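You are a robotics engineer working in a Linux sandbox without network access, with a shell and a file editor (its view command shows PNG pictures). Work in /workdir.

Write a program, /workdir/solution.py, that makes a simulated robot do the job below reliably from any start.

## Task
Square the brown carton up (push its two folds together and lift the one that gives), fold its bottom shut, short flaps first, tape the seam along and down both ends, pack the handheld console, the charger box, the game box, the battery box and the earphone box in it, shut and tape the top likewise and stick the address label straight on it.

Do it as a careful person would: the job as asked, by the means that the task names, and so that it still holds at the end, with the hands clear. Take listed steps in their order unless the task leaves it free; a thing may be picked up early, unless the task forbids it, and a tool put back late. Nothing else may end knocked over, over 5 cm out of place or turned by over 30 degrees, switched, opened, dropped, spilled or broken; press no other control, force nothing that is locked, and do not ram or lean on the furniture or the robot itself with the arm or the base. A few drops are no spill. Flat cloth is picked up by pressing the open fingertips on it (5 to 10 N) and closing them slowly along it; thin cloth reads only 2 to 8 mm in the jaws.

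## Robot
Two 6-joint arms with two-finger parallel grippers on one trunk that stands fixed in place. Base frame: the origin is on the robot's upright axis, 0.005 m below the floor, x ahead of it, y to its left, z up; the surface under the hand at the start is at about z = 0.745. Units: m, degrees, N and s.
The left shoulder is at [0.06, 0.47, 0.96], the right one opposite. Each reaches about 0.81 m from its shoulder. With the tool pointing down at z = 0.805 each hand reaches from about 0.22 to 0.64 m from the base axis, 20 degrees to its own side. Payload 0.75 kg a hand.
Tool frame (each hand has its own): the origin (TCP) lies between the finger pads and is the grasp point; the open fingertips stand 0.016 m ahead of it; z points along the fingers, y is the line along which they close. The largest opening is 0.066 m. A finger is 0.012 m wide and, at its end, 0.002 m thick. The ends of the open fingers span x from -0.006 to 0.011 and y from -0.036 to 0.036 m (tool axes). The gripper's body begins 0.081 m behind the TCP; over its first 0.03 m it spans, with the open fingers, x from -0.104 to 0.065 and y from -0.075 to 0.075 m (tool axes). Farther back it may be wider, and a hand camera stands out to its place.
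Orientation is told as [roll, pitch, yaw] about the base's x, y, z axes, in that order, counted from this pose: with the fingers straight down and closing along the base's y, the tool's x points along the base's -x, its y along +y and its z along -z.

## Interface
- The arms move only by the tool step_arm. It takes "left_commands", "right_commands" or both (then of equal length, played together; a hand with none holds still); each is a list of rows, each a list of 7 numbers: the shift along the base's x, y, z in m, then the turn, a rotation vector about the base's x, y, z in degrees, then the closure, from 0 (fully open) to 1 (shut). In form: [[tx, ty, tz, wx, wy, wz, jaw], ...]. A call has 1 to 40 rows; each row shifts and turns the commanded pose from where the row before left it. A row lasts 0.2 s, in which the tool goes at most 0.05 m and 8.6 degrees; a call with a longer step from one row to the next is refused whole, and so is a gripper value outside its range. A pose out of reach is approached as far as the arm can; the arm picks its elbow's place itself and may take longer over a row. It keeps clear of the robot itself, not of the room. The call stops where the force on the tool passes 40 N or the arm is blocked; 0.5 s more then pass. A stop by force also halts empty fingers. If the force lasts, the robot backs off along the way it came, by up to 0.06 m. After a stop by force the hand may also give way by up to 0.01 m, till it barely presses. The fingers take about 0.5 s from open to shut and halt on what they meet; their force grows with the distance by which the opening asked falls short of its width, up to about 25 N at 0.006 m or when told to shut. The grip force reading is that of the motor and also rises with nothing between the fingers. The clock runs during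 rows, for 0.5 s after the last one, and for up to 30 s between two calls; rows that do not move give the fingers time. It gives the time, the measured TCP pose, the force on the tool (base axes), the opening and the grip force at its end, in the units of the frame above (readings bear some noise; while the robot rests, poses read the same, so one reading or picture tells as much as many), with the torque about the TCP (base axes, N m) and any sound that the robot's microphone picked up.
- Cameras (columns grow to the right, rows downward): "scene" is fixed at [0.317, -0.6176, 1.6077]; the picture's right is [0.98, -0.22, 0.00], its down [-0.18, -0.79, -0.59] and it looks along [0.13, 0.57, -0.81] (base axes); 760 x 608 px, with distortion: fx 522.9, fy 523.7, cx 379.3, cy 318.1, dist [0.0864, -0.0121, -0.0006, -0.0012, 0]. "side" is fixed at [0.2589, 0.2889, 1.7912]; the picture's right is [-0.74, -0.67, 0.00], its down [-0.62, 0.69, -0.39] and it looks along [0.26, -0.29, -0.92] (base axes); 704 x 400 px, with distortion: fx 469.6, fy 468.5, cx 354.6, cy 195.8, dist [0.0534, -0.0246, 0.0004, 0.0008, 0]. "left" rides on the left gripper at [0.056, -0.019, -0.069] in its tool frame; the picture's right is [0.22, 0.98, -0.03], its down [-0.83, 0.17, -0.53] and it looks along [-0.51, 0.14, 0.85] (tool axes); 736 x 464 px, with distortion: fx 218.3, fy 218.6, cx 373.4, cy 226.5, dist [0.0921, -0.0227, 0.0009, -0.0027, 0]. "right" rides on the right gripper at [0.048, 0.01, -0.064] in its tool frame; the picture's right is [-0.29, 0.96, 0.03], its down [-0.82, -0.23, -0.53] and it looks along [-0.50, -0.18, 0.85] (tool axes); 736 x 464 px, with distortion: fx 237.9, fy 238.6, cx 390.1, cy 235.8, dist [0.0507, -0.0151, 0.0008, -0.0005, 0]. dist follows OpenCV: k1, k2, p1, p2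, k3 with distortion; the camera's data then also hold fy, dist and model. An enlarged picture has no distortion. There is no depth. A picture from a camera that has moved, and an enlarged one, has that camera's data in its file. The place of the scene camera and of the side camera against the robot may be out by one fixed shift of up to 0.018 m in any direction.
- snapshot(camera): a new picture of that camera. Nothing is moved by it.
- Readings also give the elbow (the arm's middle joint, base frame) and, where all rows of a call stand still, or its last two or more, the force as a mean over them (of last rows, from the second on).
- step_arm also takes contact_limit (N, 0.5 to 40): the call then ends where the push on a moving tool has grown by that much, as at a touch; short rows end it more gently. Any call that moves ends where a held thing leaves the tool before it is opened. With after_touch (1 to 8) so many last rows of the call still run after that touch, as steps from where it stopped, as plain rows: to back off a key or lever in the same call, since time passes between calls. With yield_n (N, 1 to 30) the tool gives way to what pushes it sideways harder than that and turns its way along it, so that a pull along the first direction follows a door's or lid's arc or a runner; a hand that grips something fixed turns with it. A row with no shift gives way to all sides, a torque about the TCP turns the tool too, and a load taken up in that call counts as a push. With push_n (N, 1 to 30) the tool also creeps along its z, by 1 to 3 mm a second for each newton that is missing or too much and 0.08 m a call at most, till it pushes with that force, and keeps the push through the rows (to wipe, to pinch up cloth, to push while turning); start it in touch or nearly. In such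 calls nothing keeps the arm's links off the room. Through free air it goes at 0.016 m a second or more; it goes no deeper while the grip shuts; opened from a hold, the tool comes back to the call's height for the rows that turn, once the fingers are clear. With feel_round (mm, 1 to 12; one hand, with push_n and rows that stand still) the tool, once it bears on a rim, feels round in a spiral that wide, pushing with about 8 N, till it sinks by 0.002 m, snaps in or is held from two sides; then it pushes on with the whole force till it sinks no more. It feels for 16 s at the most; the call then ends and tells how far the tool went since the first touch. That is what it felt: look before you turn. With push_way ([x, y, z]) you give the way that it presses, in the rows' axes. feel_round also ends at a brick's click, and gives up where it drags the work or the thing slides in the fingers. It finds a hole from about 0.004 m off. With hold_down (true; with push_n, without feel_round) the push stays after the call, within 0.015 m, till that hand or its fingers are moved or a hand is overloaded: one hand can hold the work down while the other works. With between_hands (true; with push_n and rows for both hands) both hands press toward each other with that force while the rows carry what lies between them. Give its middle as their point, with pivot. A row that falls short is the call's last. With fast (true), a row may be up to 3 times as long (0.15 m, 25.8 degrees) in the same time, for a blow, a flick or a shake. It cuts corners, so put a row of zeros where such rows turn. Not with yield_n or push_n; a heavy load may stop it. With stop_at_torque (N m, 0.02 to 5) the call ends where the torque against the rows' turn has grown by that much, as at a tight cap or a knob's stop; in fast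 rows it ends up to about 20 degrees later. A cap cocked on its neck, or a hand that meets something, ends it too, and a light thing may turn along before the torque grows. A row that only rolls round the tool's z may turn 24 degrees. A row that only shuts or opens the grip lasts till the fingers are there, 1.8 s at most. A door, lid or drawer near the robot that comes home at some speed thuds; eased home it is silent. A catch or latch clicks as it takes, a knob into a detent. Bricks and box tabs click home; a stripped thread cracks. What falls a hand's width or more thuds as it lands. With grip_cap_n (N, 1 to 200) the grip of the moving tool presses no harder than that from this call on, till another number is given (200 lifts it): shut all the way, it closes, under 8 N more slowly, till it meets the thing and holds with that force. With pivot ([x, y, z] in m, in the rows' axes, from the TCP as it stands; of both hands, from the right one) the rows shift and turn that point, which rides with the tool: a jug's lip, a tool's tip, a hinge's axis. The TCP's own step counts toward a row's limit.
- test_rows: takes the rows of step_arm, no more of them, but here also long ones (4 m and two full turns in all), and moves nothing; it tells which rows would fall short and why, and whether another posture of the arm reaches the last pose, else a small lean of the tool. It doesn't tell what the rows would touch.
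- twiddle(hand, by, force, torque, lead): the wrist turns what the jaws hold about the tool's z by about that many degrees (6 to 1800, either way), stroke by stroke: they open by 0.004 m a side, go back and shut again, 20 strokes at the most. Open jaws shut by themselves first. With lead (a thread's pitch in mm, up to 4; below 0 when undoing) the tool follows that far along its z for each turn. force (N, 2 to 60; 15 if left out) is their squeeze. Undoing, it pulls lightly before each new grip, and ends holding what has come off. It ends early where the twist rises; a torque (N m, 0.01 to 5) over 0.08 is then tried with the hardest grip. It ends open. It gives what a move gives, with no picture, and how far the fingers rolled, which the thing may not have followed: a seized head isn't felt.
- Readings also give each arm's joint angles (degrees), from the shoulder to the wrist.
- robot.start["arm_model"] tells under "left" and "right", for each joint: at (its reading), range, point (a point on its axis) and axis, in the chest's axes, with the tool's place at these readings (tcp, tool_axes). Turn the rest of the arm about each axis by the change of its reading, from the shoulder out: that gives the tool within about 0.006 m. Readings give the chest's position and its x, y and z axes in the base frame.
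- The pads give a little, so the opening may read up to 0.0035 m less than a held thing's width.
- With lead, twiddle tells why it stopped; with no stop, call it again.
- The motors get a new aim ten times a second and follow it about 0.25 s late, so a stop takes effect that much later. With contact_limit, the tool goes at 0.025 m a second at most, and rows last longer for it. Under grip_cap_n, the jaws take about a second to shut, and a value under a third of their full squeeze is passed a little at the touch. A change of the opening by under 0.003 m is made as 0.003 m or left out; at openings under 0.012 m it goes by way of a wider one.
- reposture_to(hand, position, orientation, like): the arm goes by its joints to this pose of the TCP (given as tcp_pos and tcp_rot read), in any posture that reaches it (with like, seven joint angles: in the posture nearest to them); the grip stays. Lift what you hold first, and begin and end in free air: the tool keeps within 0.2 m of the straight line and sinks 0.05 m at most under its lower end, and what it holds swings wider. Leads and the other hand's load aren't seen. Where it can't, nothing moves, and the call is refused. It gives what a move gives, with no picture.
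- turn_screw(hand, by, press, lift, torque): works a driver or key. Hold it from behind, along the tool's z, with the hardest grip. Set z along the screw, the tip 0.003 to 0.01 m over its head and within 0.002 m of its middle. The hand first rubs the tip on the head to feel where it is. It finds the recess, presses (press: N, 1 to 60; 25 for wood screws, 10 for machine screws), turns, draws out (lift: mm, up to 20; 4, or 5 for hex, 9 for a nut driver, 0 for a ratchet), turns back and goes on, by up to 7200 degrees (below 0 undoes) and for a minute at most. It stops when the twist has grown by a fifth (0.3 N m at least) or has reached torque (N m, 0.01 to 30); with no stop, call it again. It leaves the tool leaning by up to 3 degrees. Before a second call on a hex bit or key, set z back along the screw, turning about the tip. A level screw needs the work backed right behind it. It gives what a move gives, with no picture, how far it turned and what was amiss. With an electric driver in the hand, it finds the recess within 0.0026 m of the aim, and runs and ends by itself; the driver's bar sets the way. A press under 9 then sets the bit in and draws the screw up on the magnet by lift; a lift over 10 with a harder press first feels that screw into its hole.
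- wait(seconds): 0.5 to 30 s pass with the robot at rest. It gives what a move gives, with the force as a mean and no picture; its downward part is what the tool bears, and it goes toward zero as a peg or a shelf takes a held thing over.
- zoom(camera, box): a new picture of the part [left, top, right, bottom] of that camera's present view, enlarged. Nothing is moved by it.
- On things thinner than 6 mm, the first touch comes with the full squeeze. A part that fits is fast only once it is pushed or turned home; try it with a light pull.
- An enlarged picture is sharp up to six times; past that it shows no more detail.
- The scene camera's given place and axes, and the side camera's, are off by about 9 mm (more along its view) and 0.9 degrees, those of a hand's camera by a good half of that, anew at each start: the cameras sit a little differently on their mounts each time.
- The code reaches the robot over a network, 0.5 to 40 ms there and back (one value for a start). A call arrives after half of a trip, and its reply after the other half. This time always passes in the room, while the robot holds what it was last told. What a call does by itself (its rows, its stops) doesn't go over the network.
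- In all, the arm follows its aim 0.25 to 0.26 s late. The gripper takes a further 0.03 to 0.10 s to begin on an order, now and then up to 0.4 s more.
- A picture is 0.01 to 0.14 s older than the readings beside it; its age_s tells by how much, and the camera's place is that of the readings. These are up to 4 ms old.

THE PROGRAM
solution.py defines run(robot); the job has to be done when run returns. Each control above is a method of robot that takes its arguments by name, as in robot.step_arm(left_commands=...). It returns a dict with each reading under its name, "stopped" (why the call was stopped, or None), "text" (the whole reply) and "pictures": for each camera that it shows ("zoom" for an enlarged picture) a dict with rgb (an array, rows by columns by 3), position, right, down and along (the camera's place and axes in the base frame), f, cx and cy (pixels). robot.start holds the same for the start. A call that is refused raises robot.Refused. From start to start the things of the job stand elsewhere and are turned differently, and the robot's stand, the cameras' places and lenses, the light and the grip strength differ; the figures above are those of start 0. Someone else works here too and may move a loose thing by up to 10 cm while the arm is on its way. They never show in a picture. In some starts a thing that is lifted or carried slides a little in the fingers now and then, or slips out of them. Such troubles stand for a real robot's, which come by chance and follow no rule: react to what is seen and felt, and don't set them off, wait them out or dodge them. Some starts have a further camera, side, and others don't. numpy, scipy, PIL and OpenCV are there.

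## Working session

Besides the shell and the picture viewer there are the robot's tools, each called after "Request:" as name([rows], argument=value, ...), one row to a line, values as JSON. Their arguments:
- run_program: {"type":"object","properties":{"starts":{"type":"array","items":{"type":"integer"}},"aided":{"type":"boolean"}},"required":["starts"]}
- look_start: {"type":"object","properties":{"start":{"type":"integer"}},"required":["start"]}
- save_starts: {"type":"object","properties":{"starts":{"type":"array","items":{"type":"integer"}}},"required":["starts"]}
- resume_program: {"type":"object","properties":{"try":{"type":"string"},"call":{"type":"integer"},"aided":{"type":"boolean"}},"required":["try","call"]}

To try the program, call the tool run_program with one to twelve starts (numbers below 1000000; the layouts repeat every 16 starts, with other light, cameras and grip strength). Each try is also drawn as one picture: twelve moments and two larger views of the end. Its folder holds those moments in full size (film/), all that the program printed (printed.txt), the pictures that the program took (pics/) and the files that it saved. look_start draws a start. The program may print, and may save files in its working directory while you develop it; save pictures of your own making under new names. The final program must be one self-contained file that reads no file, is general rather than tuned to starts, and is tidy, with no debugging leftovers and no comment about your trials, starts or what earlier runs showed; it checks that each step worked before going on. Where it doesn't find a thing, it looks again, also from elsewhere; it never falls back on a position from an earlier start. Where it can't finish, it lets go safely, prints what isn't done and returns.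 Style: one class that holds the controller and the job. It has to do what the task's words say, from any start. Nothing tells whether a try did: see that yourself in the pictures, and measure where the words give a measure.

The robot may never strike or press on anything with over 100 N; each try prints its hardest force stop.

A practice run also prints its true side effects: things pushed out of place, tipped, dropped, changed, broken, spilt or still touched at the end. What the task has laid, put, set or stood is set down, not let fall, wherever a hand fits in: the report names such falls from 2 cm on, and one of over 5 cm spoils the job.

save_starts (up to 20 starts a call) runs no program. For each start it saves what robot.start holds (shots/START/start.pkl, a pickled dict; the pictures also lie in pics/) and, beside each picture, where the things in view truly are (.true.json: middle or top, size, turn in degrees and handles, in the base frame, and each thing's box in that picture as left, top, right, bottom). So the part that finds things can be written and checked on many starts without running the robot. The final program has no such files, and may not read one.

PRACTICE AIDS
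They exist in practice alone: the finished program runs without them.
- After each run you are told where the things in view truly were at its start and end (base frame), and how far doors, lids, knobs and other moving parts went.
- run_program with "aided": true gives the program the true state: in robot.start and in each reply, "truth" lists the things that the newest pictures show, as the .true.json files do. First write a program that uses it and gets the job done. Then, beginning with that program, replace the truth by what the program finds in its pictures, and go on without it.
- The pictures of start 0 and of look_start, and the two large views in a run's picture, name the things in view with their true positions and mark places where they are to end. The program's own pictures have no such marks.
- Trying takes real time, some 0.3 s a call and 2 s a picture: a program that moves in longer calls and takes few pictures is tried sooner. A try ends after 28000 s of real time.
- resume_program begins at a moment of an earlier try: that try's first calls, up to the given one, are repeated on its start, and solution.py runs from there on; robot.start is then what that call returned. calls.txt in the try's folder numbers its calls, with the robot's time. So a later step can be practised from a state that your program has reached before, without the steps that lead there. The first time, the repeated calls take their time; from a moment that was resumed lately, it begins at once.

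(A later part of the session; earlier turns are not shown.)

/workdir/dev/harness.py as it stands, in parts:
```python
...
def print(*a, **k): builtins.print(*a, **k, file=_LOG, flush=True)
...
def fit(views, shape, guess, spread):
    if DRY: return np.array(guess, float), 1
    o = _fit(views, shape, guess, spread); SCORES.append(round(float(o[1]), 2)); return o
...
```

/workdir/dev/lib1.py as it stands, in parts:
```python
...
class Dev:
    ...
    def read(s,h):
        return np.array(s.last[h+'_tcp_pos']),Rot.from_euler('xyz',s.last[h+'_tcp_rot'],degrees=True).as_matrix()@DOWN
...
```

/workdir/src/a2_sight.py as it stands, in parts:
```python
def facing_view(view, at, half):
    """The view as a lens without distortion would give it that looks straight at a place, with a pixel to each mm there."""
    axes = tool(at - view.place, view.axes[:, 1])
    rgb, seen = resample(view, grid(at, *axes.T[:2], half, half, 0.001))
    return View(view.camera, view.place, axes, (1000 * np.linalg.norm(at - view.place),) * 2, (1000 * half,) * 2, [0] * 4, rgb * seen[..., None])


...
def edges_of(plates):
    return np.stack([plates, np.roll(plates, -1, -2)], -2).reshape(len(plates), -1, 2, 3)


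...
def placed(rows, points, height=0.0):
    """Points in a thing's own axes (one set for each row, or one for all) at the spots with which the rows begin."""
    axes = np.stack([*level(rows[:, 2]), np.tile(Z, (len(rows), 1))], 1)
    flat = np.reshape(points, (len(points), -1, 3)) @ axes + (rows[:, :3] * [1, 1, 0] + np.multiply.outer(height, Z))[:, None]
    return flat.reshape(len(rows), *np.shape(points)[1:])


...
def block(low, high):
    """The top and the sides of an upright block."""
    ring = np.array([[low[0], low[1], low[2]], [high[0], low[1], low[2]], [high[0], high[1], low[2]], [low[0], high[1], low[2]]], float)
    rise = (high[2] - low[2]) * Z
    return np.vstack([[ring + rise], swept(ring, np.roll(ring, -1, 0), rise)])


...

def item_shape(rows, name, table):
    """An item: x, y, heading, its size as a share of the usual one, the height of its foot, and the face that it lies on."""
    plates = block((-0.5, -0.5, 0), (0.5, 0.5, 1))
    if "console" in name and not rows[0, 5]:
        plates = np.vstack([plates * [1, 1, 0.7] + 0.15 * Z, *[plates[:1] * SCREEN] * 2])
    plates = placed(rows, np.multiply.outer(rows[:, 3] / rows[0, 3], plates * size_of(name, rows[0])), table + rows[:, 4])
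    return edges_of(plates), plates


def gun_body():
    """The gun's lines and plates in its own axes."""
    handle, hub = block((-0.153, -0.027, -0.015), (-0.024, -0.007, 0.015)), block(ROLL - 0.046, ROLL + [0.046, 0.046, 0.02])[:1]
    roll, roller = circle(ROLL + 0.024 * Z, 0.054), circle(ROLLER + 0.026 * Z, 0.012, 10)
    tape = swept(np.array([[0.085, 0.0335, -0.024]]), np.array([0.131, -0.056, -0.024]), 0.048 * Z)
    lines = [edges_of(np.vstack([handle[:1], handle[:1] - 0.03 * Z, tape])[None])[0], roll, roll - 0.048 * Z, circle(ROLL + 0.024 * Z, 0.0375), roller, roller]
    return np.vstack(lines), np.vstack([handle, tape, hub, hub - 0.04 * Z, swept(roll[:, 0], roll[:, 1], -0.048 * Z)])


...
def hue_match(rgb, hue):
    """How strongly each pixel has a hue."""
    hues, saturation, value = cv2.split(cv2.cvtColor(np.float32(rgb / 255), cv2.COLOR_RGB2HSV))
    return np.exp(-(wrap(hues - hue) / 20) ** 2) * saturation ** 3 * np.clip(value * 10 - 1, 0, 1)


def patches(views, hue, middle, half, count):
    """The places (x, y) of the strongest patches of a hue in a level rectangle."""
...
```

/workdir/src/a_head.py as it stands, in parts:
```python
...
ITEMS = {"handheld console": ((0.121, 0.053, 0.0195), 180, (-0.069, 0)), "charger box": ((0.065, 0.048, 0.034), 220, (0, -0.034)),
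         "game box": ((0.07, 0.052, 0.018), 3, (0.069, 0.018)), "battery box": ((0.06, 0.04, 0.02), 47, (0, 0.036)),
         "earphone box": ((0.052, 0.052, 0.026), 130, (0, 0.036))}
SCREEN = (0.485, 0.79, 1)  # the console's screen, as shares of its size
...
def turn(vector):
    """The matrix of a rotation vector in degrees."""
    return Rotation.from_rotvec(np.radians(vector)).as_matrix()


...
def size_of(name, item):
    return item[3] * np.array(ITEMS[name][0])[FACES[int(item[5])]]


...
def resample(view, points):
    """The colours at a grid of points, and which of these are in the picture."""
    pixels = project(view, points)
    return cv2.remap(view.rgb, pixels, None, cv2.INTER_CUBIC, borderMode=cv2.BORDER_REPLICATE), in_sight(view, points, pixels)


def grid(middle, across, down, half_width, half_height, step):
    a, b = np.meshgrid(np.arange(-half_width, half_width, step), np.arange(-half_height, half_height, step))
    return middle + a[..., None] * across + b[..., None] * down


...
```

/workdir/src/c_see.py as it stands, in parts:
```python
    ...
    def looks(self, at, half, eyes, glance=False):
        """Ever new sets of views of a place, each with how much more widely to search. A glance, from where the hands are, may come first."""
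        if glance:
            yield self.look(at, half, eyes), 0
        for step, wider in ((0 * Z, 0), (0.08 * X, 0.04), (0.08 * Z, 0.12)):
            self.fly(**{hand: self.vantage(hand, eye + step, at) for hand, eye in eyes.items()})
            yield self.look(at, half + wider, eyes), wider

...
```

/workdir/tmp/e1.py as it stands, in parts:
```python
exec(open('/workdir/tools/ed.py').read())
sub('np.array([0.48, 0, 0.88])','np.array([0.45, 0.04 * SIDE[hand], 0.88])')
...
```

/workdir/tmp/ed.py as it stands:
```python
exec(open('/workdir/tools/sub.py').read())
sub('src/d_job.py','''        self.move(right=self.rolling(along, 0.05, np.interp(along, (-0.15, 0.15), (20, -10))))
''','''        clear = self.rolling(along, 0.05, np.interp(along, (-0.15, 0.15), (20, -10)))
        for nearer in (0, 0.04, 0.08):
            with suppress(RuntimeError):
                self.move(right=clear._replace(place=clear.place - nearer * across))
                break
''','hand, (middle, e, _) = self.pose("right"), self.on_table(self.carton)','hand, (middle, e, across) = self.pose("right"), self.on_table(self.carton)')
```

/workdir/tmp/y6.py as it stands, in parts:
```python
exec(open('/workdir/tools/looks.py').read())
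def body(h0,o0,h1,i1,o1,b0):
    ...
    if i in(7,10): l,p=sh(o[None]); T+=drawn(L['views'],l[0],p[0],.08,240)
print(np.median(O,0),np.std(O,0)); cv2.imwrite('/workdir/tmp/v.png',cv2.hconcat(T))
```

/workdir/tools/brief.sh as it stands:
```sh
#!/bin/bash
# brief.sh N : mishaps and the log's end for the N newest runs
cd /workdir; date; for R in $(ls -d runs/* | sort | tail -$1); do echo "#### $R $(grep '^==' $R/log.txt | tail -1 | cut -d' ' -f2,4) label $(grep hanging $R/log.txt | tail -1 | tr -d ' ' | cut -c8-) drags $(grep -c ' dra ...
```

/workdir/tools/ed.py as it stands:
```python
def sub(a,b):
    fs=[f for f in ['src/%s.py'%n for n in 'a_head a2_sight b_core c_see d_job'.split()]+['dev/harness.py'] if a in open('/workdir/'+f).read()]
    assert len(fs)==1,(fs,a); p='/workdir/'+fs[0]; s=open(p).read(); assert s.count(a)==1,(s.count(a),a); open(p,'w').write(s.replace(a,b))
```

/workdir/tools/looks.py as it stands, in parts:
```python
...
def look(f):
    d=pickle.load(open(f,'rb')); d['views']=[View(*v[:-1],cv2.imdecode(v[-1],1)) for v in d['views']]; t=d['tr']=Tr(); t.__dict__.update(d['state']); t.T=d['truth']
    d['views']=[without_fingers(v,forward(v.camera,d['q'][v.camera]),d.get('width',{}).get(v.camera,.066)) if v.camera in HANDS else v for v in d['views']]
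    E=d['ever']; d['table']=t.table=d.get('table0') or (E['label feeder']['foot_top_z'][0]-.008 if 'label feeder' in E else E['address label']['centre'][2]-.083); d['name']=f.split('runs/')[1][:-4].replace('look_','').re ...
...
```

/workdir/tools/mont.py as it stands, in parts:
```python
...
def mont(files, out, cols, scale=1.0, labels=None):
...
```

Request:
resume_program(try="097_start5", call=258, aided=true)

```text
start 5: the program ran to its end; ended at 877 s after 288 calls; force stops 1, the hardest at 43 N; side effects: none; picture: runs/099_start5/film.png
truly, at the start (base frame, m): brown carton middle [0.47, 0.054, 0.746], turned -92.0 degrees; handheld console middle [0.485, 0.475, 0.762], turned 163.0 degrees; brown carton inside top [0.425, 0.055, 0.823], turned -92.0 degrees; charger box middle [0.451, 0.376, 0.769], turned 103.0 degrees; game box middle [0.564, 0.378, 0.761], turned 110.0 degrees; battery box middle [0.482, 0.258, 0.762], turned -174.0 degrees; earphone box middle [0.587, 0.277, 0.765], turned -155.0 degrees; address label middle [0.418, -0.393, 0.828], turned -88.0 degrees; brown carton back bottom flap middle [0.377, -0.093, 0.755], turned to 0.0 degrees (shut 90.0, open 0.0); brown carton right bottom flap middle [0.379, -0.128, 0.749], turned to -0.0 degrees (shut 90.0, open 0.0); brown carton front bottom flap middle [0.381, 0.057, 0.746], turned to 0.0 degrees (shut 90.0, open 0.0); brown carton back wall middle [0.465, -0.096, 0.755], turned to 178.0 degrees (shut 90.0, open 0.0); brown carton left bottom flap middle [0.386, 0.092, 0.753], turned to 0.0 degrees (shut 90.0, open 0.0); brown carton right wall middle [0.464, -0.131, 0.749], turned to 2.0 degrees (shut 90.0, open 0.0); brown carton left wall middle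 [0.471, 0.089, 0.753], turned to 2.0 degrees (shut 90.0, open 0.0); brown carton back top flap middle [0.554, -0.099, 0.755], turned to 0.0 degrees (shut 90.0, open 0.0)
truly, at the end (base frame, m): brown carton middle [0.509, 0.049, 0.797], turned -92.0 degrees; handheld console middle [0.427, 0.119, 0.762], turned 179.0 degrees; brown carton inside top [0.432, 0.052, 0.752], turned -92.0 degrees; charger box middle [0.504, 0.278, 0.784], turned 107.0 degrees; game box middle [0.453, -0.022, 0.76], turned 178.0 degrees; battery box middle [0.524, 0.251, 0.762], turned -167.0 degrees; earphone box middle [0.469, 0.055, 0.761], turned 176.0 degrees; address label middle [0.418, -0.393, 0.828], turned -88.0 degrees; brown carton left top flap middle [0.436, 0.162, 0.882], turned to 0.4 degrees (shut 90.0, open 0.0); brown carton right top flap middle [0.428, -0.061, 0.882], turned to -0.0 degrees (shut 90.0, open 0.0); brown carton back top flap middle [0.322, 0.054, 0.866], turned to -61.2 degrees (shut 90.0, open 0.0); brown carton front top flap middle [0.543, 0.048, 0.864], turned to -63.7 degrees (shut 90.0, open 0.0); brown carton left wall middle [0.436, 0.163, 0.797], turned to 89.4 degrees (shut 90.0, open 0.0); brown carton back wall middle [0.355, 0.053, 0.797], turned to 90.6 degrees (shut 90.0, open 0.0); brown carton right wall middle [0.428, -0.061, 0.797], turned to 89.4 degrees (shut 90.0, open 0.0); brown carton left bottom flap middle [0.435, 0.124, 0.75], turned to 89.9 degrees (shut 90.0, open 0.0)
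truly, parts that move: brown carton back bottom flap turns from 90 (shut) to 0 (open) degrees: 0 at the start, 0 to 90.2 on the way, 90.2 at the end; brown carton right bottom flap turns from 90 (shut) to 0 (open) degrees: -0 at the start, -0 to 89.9 on the way, 89.9 at the end; brown carton front bottom flap turns from 90 (shut) to 0 (open) degrees: 0 at the start, 0 to 90.2 on the way, 90.2 at the end; brown carton back wall turns from 90 (shut) to 0 (open) degrees: 178 at the start, 90.6 to 178 on the way, 90.6 at the end; brown carton left bottom flap turns from 90 (shut) to 0 (open) degrees: 0 at the start, 0 to 89.9 on the way, 89.9 at the end; brown carton right wall turns from 90 (shut) to 0 (open) degrees: 2 at the start, 2 to 89.4 on the way, 89.4 at the end; brown carton left wall turns from 90 (shut) to 0 (open) degrees: 2 at the start, 2 to 89.4 on the way, 89.4 at the end; brown carton back top flap turns from 90 (shut) to 0 (open) degrees: 0 at the start, -61.3 to 0 on the way, -61.2 at the end
```

```bash
cd /workdir && tools/brief.sh 1; R=$(ls runs | sort | tail -1); grep -E "^  (items|inside|clasp|drag)" runs/$R/log.txt | tr -d ' ' | cut -c1-330
```

```text
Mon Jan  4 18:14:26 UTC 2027
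#### runs/099_start5 pack 355 label  drags 1 tapes 0
 NOTE handheld console in row 7 (left hand): the arm was blocked; the commanded pose is now the measured one
 MISHAP 267 in row 7 (left hand): the arm was blocked; the commanded pose is now the measured one
 !! 274 ['the left forearm leant on something, up to 4 N']
 !! 275 ['the left forearm leant on something, up to 5 N']
 !! 276 ['the left forearm leant on something, up to 4 N']
 !! 277 ['the left forearm leant on something, up to 6 N']
 !! 278 ['the left forearm leant on something, up to 9 N']
 !! 279 ['the left forearm leant on something, up to 13 N']
claspthehandheldconsole[52.9,54.5]
claspthechargerbox[46.1,45.0]
itemsear[2,-3,0,-1]han[12,1,0,-14]gam*[-236,-675,63,9]bat[2,-1,0,0][0.23,0.22,0.21,0.2,0.16,0.11,0.24,0.23,0.19,0.18,0.16,0.19,0.12,0.19,0.23,0.12,0.23,0.1,0.2,0.23,0.14,0.2,0.23,0.1,0.41,0.15,0.15,0.41,0.23,0.22,0.22,0.19,0.11,0.09,0.23,0.22,0.16,0.13,0.12,0.16,0.09,0.11,0.18,0.1,0.26,0.22,0.09,0.11,0.14,0.22,0.11,0.16,0.14,0.1
dragearphonebox[0.6250.28232.563][0.5870.26832.563]
itemsear[2,-1,-1,-2]han[12,2,-1,-14]gam*[-236,-673,65,10][0.24,0.22,0.2,0.2,0.16,0.12,0.24,0.23,0.17,0.15,0.13,0.17,0.11,0.16,0.14,0.25,0.18,0.18,0.11,0.16,0.19,0.17,0.14,0.19,0.38,0.14,0.14,0.38,0.24,0.23,0.23,0.2,0.15,0.1,0.23,0.22,0.14,0.12,0.11,0.14,0.08,0.1,0.18,0.15,0.07,0.15,0.22,0.17,0.12,0.08,0.1,0.18,0.13,0.15,0.09,0.1
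inside
clasptheearphonebox[50.5,48.5]
itemshan[13,1,-1,-14]gam*[-235,-673,65,10]bat[2,-1,-1,0][0.24,0.24,0.23,0.22,0.2,0.15,0.1,0.23,0.22,0.15,0.12,0.12,0.15,0.09,0.12,0.17,0.13,0.08,0.16,0.21,0.19,0.12,0.09,0.12,0.17,0.14,0.12,0.12,0.13,0.13,0.08,0.11,0.17,0.1,0.14,0.12,0.12,0.25,0.26,0.19,0.23,0.1,0.13,0.25,0.25,0.2,0.16,0.15,0.2,0.27,0.12,0.07,0.34,0.17,0.14,0.2,
insideear[-4,38,16]/0
claspthehandheldconsole[56.2,54.5]
itemsgam[3,-2,-1,-1]bat[2,-1,0,0][0.23,0.18,0.16,0.14,0.18,0.51,0.22,0.12,0.14,0.22,0.15,0.12,0.11,0.15,0.15,0.13,0.13,0.13,0.17,0.13,0.1,0.2,0.1,0.15,0.13,0.13,0.2,0.16,0.14,0.2,0.25,0.11,0.19,0.13,0.15,0.16,0.25,0.11]#84
insidehan[-68,-7,17]/0
claspthegamebox[49.7,49.0]
itemsbat[2,-1,-1,1][0.15,0.17,0.22,0.18,0.15,0.22,0.16,0.13,0.11,0.16,0.16,0.13,0.22,0.13,0.16,0.1,0.11,0.19,0.14,0.16,0.13,0.22,0.2,0.16,0.13,0.2,0.26,0.12,0.19,0.14,0.16,0.15,0.26,0.12]#98
insidegam[72,24,15]/0
```

```bash
cd /workdir && cat tools/looks.py | cut -c1-250; ls runs/099_start5 | grep look | tail -16 | tr '\n' ' '; cat > tmp/i1.py <<'EOF'
exec(open('/workdir/tools/looks.py').read())
run,ns,name=sys.argv[1],sys.argv[2].split(','),[n for n in ITEMS if n.startswith(sys.argv[3])][0]
D=[look(glob.glob('/workdir/runs/%s/look_%03d*'%(run,int(n)))[0]) for n in ns]; V=sum((d['views'] for d in D),[]); tb=D[0]['state']['table']; t=D[-1]['ever'][name]; print(t['centre'],t['yaw'],t['tilt'],[v.camera for v in V])
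at=np.array([.5,.35,tb+.025]); sp=patches(V,ITEMS[name][1],at,(.33,.35),3); print(sp); ims=[]
for face in range(3):
    sh=partial(item_shape,name=name,table=tb); r=.025+ITEMS[name][0][0]/8
    f=max((fit(V,sh,(*s,0,1,.005,face),(r,r,90,.1,.006,0)) for s in [*sp,t['centre'][:2]]),key=lambda f:f[1]); print(face,f[0].round(3),round(f[1],2))
for v in V:
    w=facing_view(v,np.array(t['centre']),.09); ims.append(cv2.resize(np.uint8(w.rgb)[...,::-1],(220,220)))
mont(ims,'/workdir/tmp/v.png',5,1)
EOF
N=$(ls runs/099_start5 | grep look | tail -1 | cut -c6-8); python3 tmp/i1.py 099_start5 $((10#$N-10)),$((10#$N-9)),$((10#$N-8)) cha
```

```text
"""offline access to look_*.pkl"""
import pickle,glob,sys,time,os
from functools import partial
exec(open('/workdir/src/a_head.py').read()); exec(open('/workdir/src/a2_sight.py').read())
sys.path.insert(0,'/workdir/tools'); from mont import mont
np.set_printoptions(precision=3,suppress=True,linewidth=220); cv2.setNumThreads(1)
def r(v,k=1,n=0): return np.round(np.asarray(v,float)*k,n).astype(int if n==0 else float).tolist()
_h=open('/workdir/dev/harness.py').read(); exec('class Tr:\n'+_h[_h.index('    def true_sleeve'):_h.index('_fit = fit')]+'    def on_table(s,p): return [np.array([p[0],p[1],s.table])]')
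def look(f):
    d=pickle.load(open(f,'rb')); d['views']=[View(*v[:-1],cv2.imdecode(v[-1],1)) for v in d['views']]; t=d['tr']=Tr(); t.__dict__.update(d['state']); t.T=d['truth']
    d['views']=[without_fingers(v,forward(v.camera,d['q'][v.camera]),d.get('width',{}).get(v.camera,.066)) if v.camera in HANDS else v for v in d['views']]
    E=d['ever']; d['table']=t.table=d.get('table0') or (E['label feeder']['foot_top_z'][0]-.008 if 'label feeder' in E else E['address label']['centre'][2]-.083); d['name']=f.split('runs/')[1][:-4].replace('look_','').replace('_start','s'); return d
def drawn(views,lines,plates,half=.2,size=380):
    at=lines.mean((0,1)); out=[]
    for v in views:
        v=facing_view(v,at,half); k=size/len(v.rgb); im=cv2.resize(v.rgb[...,::-1],(size,size),interpolation=cv2.INTER_CUBIC)
        P=np.vstack([np.linspace(a,b,2+int(np.linalg.norm(b-a)/half*25)) for a,b in lines]); P=P[unhidden(v,plates,P)]
        for p in project(v,P): cv2.circle(im,tuple(int(((c+.5)*k-.5)*8) for c in p),5,(0,255,0),-1,cv2.LINE_AA,3)
        out.append(im)
    return out
look_097_pack.pkl look_098_pack.pkl look_099_pack.pkl look_100_pack.pkl look_101_pack.pkl look_102_pack.pkl look_103_pack.pkl look_104_pack.pkl look_105_pack.pkl look_106_pack.pkl look_107_pack.pkl look_108_pack.pkl look_109_pack.pkl look_110_pack.pkl look_111_pack.pkl look_112_pack.pkl [0.504, 0.278, 0.784] 107.0 33 ['left', 'left', 'scene', 'side']
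[[0.509 0.27 ]]
0 [  0.511   0.28  -65.922   1.048   0.004   0.   ] 0.19
1 [  0.499   0.285 -67.379   0.9     0.003   1.   ] 0.18
2 [  0.493   0.283 -57.351   0.969   0.008   2.   ] 0.15
```

View /workdir/tmp/v.png

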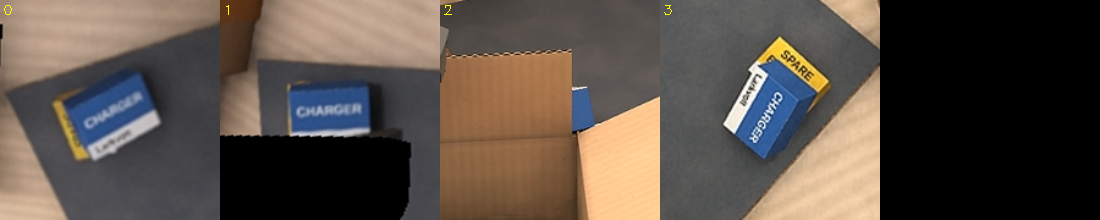

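```bash
cd /workdir && cat > tmp/i2.py <<'EOF'
exec(open('/workdir/tools/looks.py').read())
for run in sorted(glob.glob('/workdir/runs/09[57]*')+glob.glob('/workdir/runs/087*')+glob.glob('/workdir/runs/089*')):
    F=sorted(glob.glob(run+'/look_*_items.pkl'))
    if len(F)!=3: continue
    D=[look(f) for f in F]; V=sum((d['views'] for d in D),[]); at=np.array([.5,.35,D[0]['state']['table']+.025]); P=grid(at,X,Y,.33,.5,.003); S=[resample(v,P) for v in V]; o=[]
    for n,(sz,hue,_) in ITEMS.items():
        st=np.max([(lambda m:cv2.GaussianBlur(m,None,6)-cv2.GaussianBlur(m,None,16))(hue_match(rgb,hue)*seen) for rgb,seen in S],0) if len(sys.argv)>1 else (lambda m:cv2.GaussianBlur(m,None,6)-cv2.GaussianBlur(m,None,16))(sum(hue_match(rgb,hue)*seen for rgb,seen in S)/len(S))
        d=np.linalg.norm(P[...,:2]-D[-1]['ever'][n]['centre'][:2],axis=-1); o.append('%s %2d/%d'%(n[:3],100*st[d<.06].max(),100*st[d>.1].max()))
    print(run[14:].replace('_start','s').ljust(7),len(V),*o)
EOF
python3 tmp/i2.py; tail -5 runs/099_start5/log.txt | cut -c1-150; grep MISHAP runs/099_start5/log.txt | cut -c1-140
```

```text
087s12  4 han  7/0 cha  9/0 gam  9/2 bat 21/5 ear  2/0
087s13  4 han 17/0 cha  6/0 gam 14/2 bat 13/6 ear  3/0
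087s4   4 han  7/0 cha  7/0 gam 13/0 bat 15/2 ear  4/0
087s6   4 han  9/0 cha  7/0 gam 12/1 bat 21/6 ear  3/0
087s7   4 han  8/0 cha  5/0 gam 15/1 bat 16/3 ear  5/0
089s17  4 han  6/0 cha  5/0 gam 12/1 bat 19/4 ear  4/0
089s18  4 han 10/0 cha 10/0 gam 11/1 bat 14/2 ear  4/0
089s3   4 han  8/0 cha  9/0 gam  8/1 bat 23/2 ear  5/0
089s8   4 han 11/0 cha  4/0 gam 11/3 bat 17/4 ear  1/0
089s9   4 han  7/0 cha 10/0 gam 14/1 bat 17/2 ear  3/0
095s0   4 han 10/0 cha  9/0 gam 16/2 bat 19/3 ear  4/0
095s11  4 han  6/0 cha 10/0 gam  5/1 bat 12/2 ear  3/0
095s3   4 han  7/0 cha  9/0 gam  8/1 bat 23/2 ear  5/0
097s10  4 han  7/0 cha  6/0 gam 11/2 bat 20/2 ear  3/0
097s14  4 han  8/0 cha 11/0 gam  9/1 bat 22/2 ear  3/0
097s15  4 han  5/0 cha  7/0 gam 15/1 bat 22/6 ear  2/0
097s33  4 han  7/0 cha  8/0 gam 14/0 bat 12/3 ear  5/0
097s34  4 han  8/0 cha  7/0 gam 10/1 bat 14/4 ear  3/0
097s5   4 han  7/0 cha  8/0 gam 13/2 bat 11/1 ear  4/0
  File "solution.py", line 1584, in see_items
  File "solution.py", line 851, in see_items
RuntimeError: an item is not to be seen

   546 l [416, 122, 1060] err [1, 0, 1] F [1, -2, 1] w66.0/0 q3 57 r [326, -160, 1058] err [0, 1, 4] F [4, 5, 1] w66.0/0 q3 83 backT=-61 backW=90 fron
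  MISHAP 267 the arms were stopped: stopped in row 7 (left hand): the arm was blocked; the commanded pose is now the measured one
  MISHAP 303 the left hand cannot get to [0.47 0.38 0.79]
  MISHAP 510 the arms were stopped: stopped in row 5 (left hand): the force on the tool passed its limit at 43 N (the readings are from afte
```

```bash
cd /workdir && sed -n '/^def placed/,/^def [a-z_]*(.*):$/p' src/a2_sight.py | head -7; python3 - <<'EOF'
exec(open('tools/ed.py').read())
s=open('src/a2_sight.py').read(); i=s.index("def item_shape"); j=s.index("def gun_body")
s=s[:i]+'''def item_shape(rows, name, table):
    """An item: x, y, heading, its size as a share of the usual one, the height of its foot, its roll and pitch, and the face that it lies on."""
    plates, sizes = block((-0.5, -0.5, -0.5), (0.5, 0.5, 0.5)), np.outer(rows[:, 3] / rows[0, 3], size_of(name, rows[0]))
    if "console" in name and not rows[0, 7]:
        plates = np.vstack([plates * [1, 1, 0.7], *[plates[:1] * SCREEN] * 2])
    tilted = plates * sizes[:, None, None] @ turn(-rows[:, 5:] * [1, 1, 0])[:, None]
    plates = placed(rows, tilted, table + rows[:, 4] + sizes[:, 2] / 2)
    return edges_of(plates), plates


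'''+s[j:]
open('src/a2_sight.py','w').write(s)
sub("FACES[int(item[5])]","FACES[int(item[7])]")
EOF
cat > tmp/i1.py <<'EOF'
exec(open('/workdir/tools/looks.py').read())
run,ns=sys.argv[1],sys.argv[2].split(',')
D=[look(glob.glob('/workdir/runs/%s/look_%03d*'%(run,int(n)))[0]) for n in ns]; V=sum((d['views'] for d in D),[]); tb=D[0]['state']['table']; at=np.array([.5,.35,tb+.025])
for name in [n for n in ITEMS if n[:3] in sys.argv[3:]]:
    t=D[-1]['ever'][name]; sp=patches(V,ITEMS[name][1],at,(.33,.4),3); print(name,t['centre'],t['yaw'],t['tilt'],round(t['centre'][2]-tb-ITEMS[name][0][2]/2,3),sp.tolist()[:1]); t0=time.time()
    for face in range(4 if 'con' in name else 3):
        sh=partial(item_shape,name=name,table=tb); r_=.025+ITEMS[name][0][0]/8
        F=[fit(V,sh,(*sp[0],h,1,.02,0,0,face),(r_,r_,30,.06,.02,40,40,0)) for h in (-60,0,60)]; f=max(F,key=lambda f:f[1]); print(' ',face,f[0].round(3),[round(float(f[1]),2) for f in F])
    print(round(time.time()-t0,1))
EOF
grep -n "^  items" runs/099_start5/log.txt | grep -o "#[0-9]*" | tr '\n' ' '; python3 tmp/i1.py 099_start5 102,103,104 cha bat; python3 tmp/i1.py 099_start5 33,34,35 han gam cha
```

```text
def placed(rows, points, height=0.0):
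    """Points in a thing's own axes (one set for each row, or one for all) at the spots with which the rows begin."""
    axes = np.stack([*level(rows[:, 2]), np.tile(Z, (len(rows), 1))], 1)
    flat = np.reshape(points, (len(points), -1, 3)) @ axes + (rows[:, :3] * [1, 1, 0] + np.multiply.outer(height, Z))[:, None]
    return flat.reshape(len(rows), *np.shape(points)[1:])


#43 #56 #70 #84 #98 charger box [0.504, 0.278, 0.784] 107.0 33 0.022 [[0.5090000000000003, 0.27100000000000024]]
  0 [  0.506   0.278 -72.636   0.94    0.022  -0.786 -31.053   0.   ] [0.44, 0.2, 0.23]
  1 [  0.511   0.281 -62.57    0.966   0.019  34.01  -27.071   1.   ] [0.3, 0.21, 0.26]
  2 [  0.498   0.285 -64.416   0.94    0.012  14.103   5.935   2.   ] [0.29, 0.21, 0.29]
1.1
battery box [0.524, 0.251, 0.762] -167.0 0 0.007 [[0.5330000000000004, 0.2380000000000002]]
  0 [ 0.516  0.208 18.532  0.94   0.005  9.013 -7.552  0.   ] [0.24, 0.25, 0.22]
  1 [ 0.524  0.251 17.219  1.008  0.    40.    -6.639  1.   ] [0.26, 0.27, 0.21]
  2 [  0.503   0.271  68.786   0.94    0.006  28.431 -40.      2.   ] [0.18, 0.23, 0.27]
1.0
handheld console [0.577, 0.375, 0.78] 122.0 0 0.026 [[0.5570000000000004, 0.40900000000000036]]
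  0 [  0.58    0.374 -59.208   1.004   0.025  -1.734  -0.836   0.   ] [0.42, 0.22, 0.23]
  1 [  0.586   0.376 -66.78    1.      0.    -40.     -7.037   1.   ] [0.31, 0.23, 0.23]
  2 [  0.555   0.375  50.265   0.951   0.026  40.    -31.934   2.   ] [0.15, 0.18, 0.26]
  3 [  0.584   0.373 -61.053   0.997   0.015  20.384  -8.036   3.   ] [0.32, 0.17, 0.12]
1.9
charger box [0.502, 0.279, 0.785] 111.0 40 0.023 [[0.5060000000000002, 0.27100000000000024]]
  0 [  0.504   0.278 -69.365   0.95    0.023   1.884 -40.      0.   ] [0.39, 0.19, 0.21]
  1 [  0.498   0.274 -67.652   0.94    0.015   6.305 -37.89    1.   ] [0.31, 0.2, 0.21]
  2 [ 0.506  0.277 22.198  0.98   0.001 40.    -4.309  2.   ] [0.25, 0.3, 0.28]
1.1
game box [0.588, 0.382, 0.761] 118.0 0 0.007 [[0.4280000000000002, 0.15700000000000014]]
  0 [ 0.441  0.13  87.596  1.036  0.009 -1.266 38.446  0.   ] [0.17, 0.19, 0.22]
  1 [ 0.394  0.158 -2.063  1.009  0.003 -4.753  0.4    1.   ] [0.13, 0.21, 0.15]
  2 [ 0.437  0.157 -1.086  0.941  0.    -4.331 -5.611  2.   ] [0.15, 0.24, 0.15]
1.1
```

```bash
cd /workdir && ls && wc -l src/*.py dev/harness.py
```

```text
__pycache__
dev
pics
runs
shots
solution.py
src
start0
tmp
tools
  206 src/a2_sight.py
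  249 src/a_head.py
  256 src/b_core.py
  163 src/c_see.py
  550 src/d_job.py
  195 dev/harness.py
 1619 total
```

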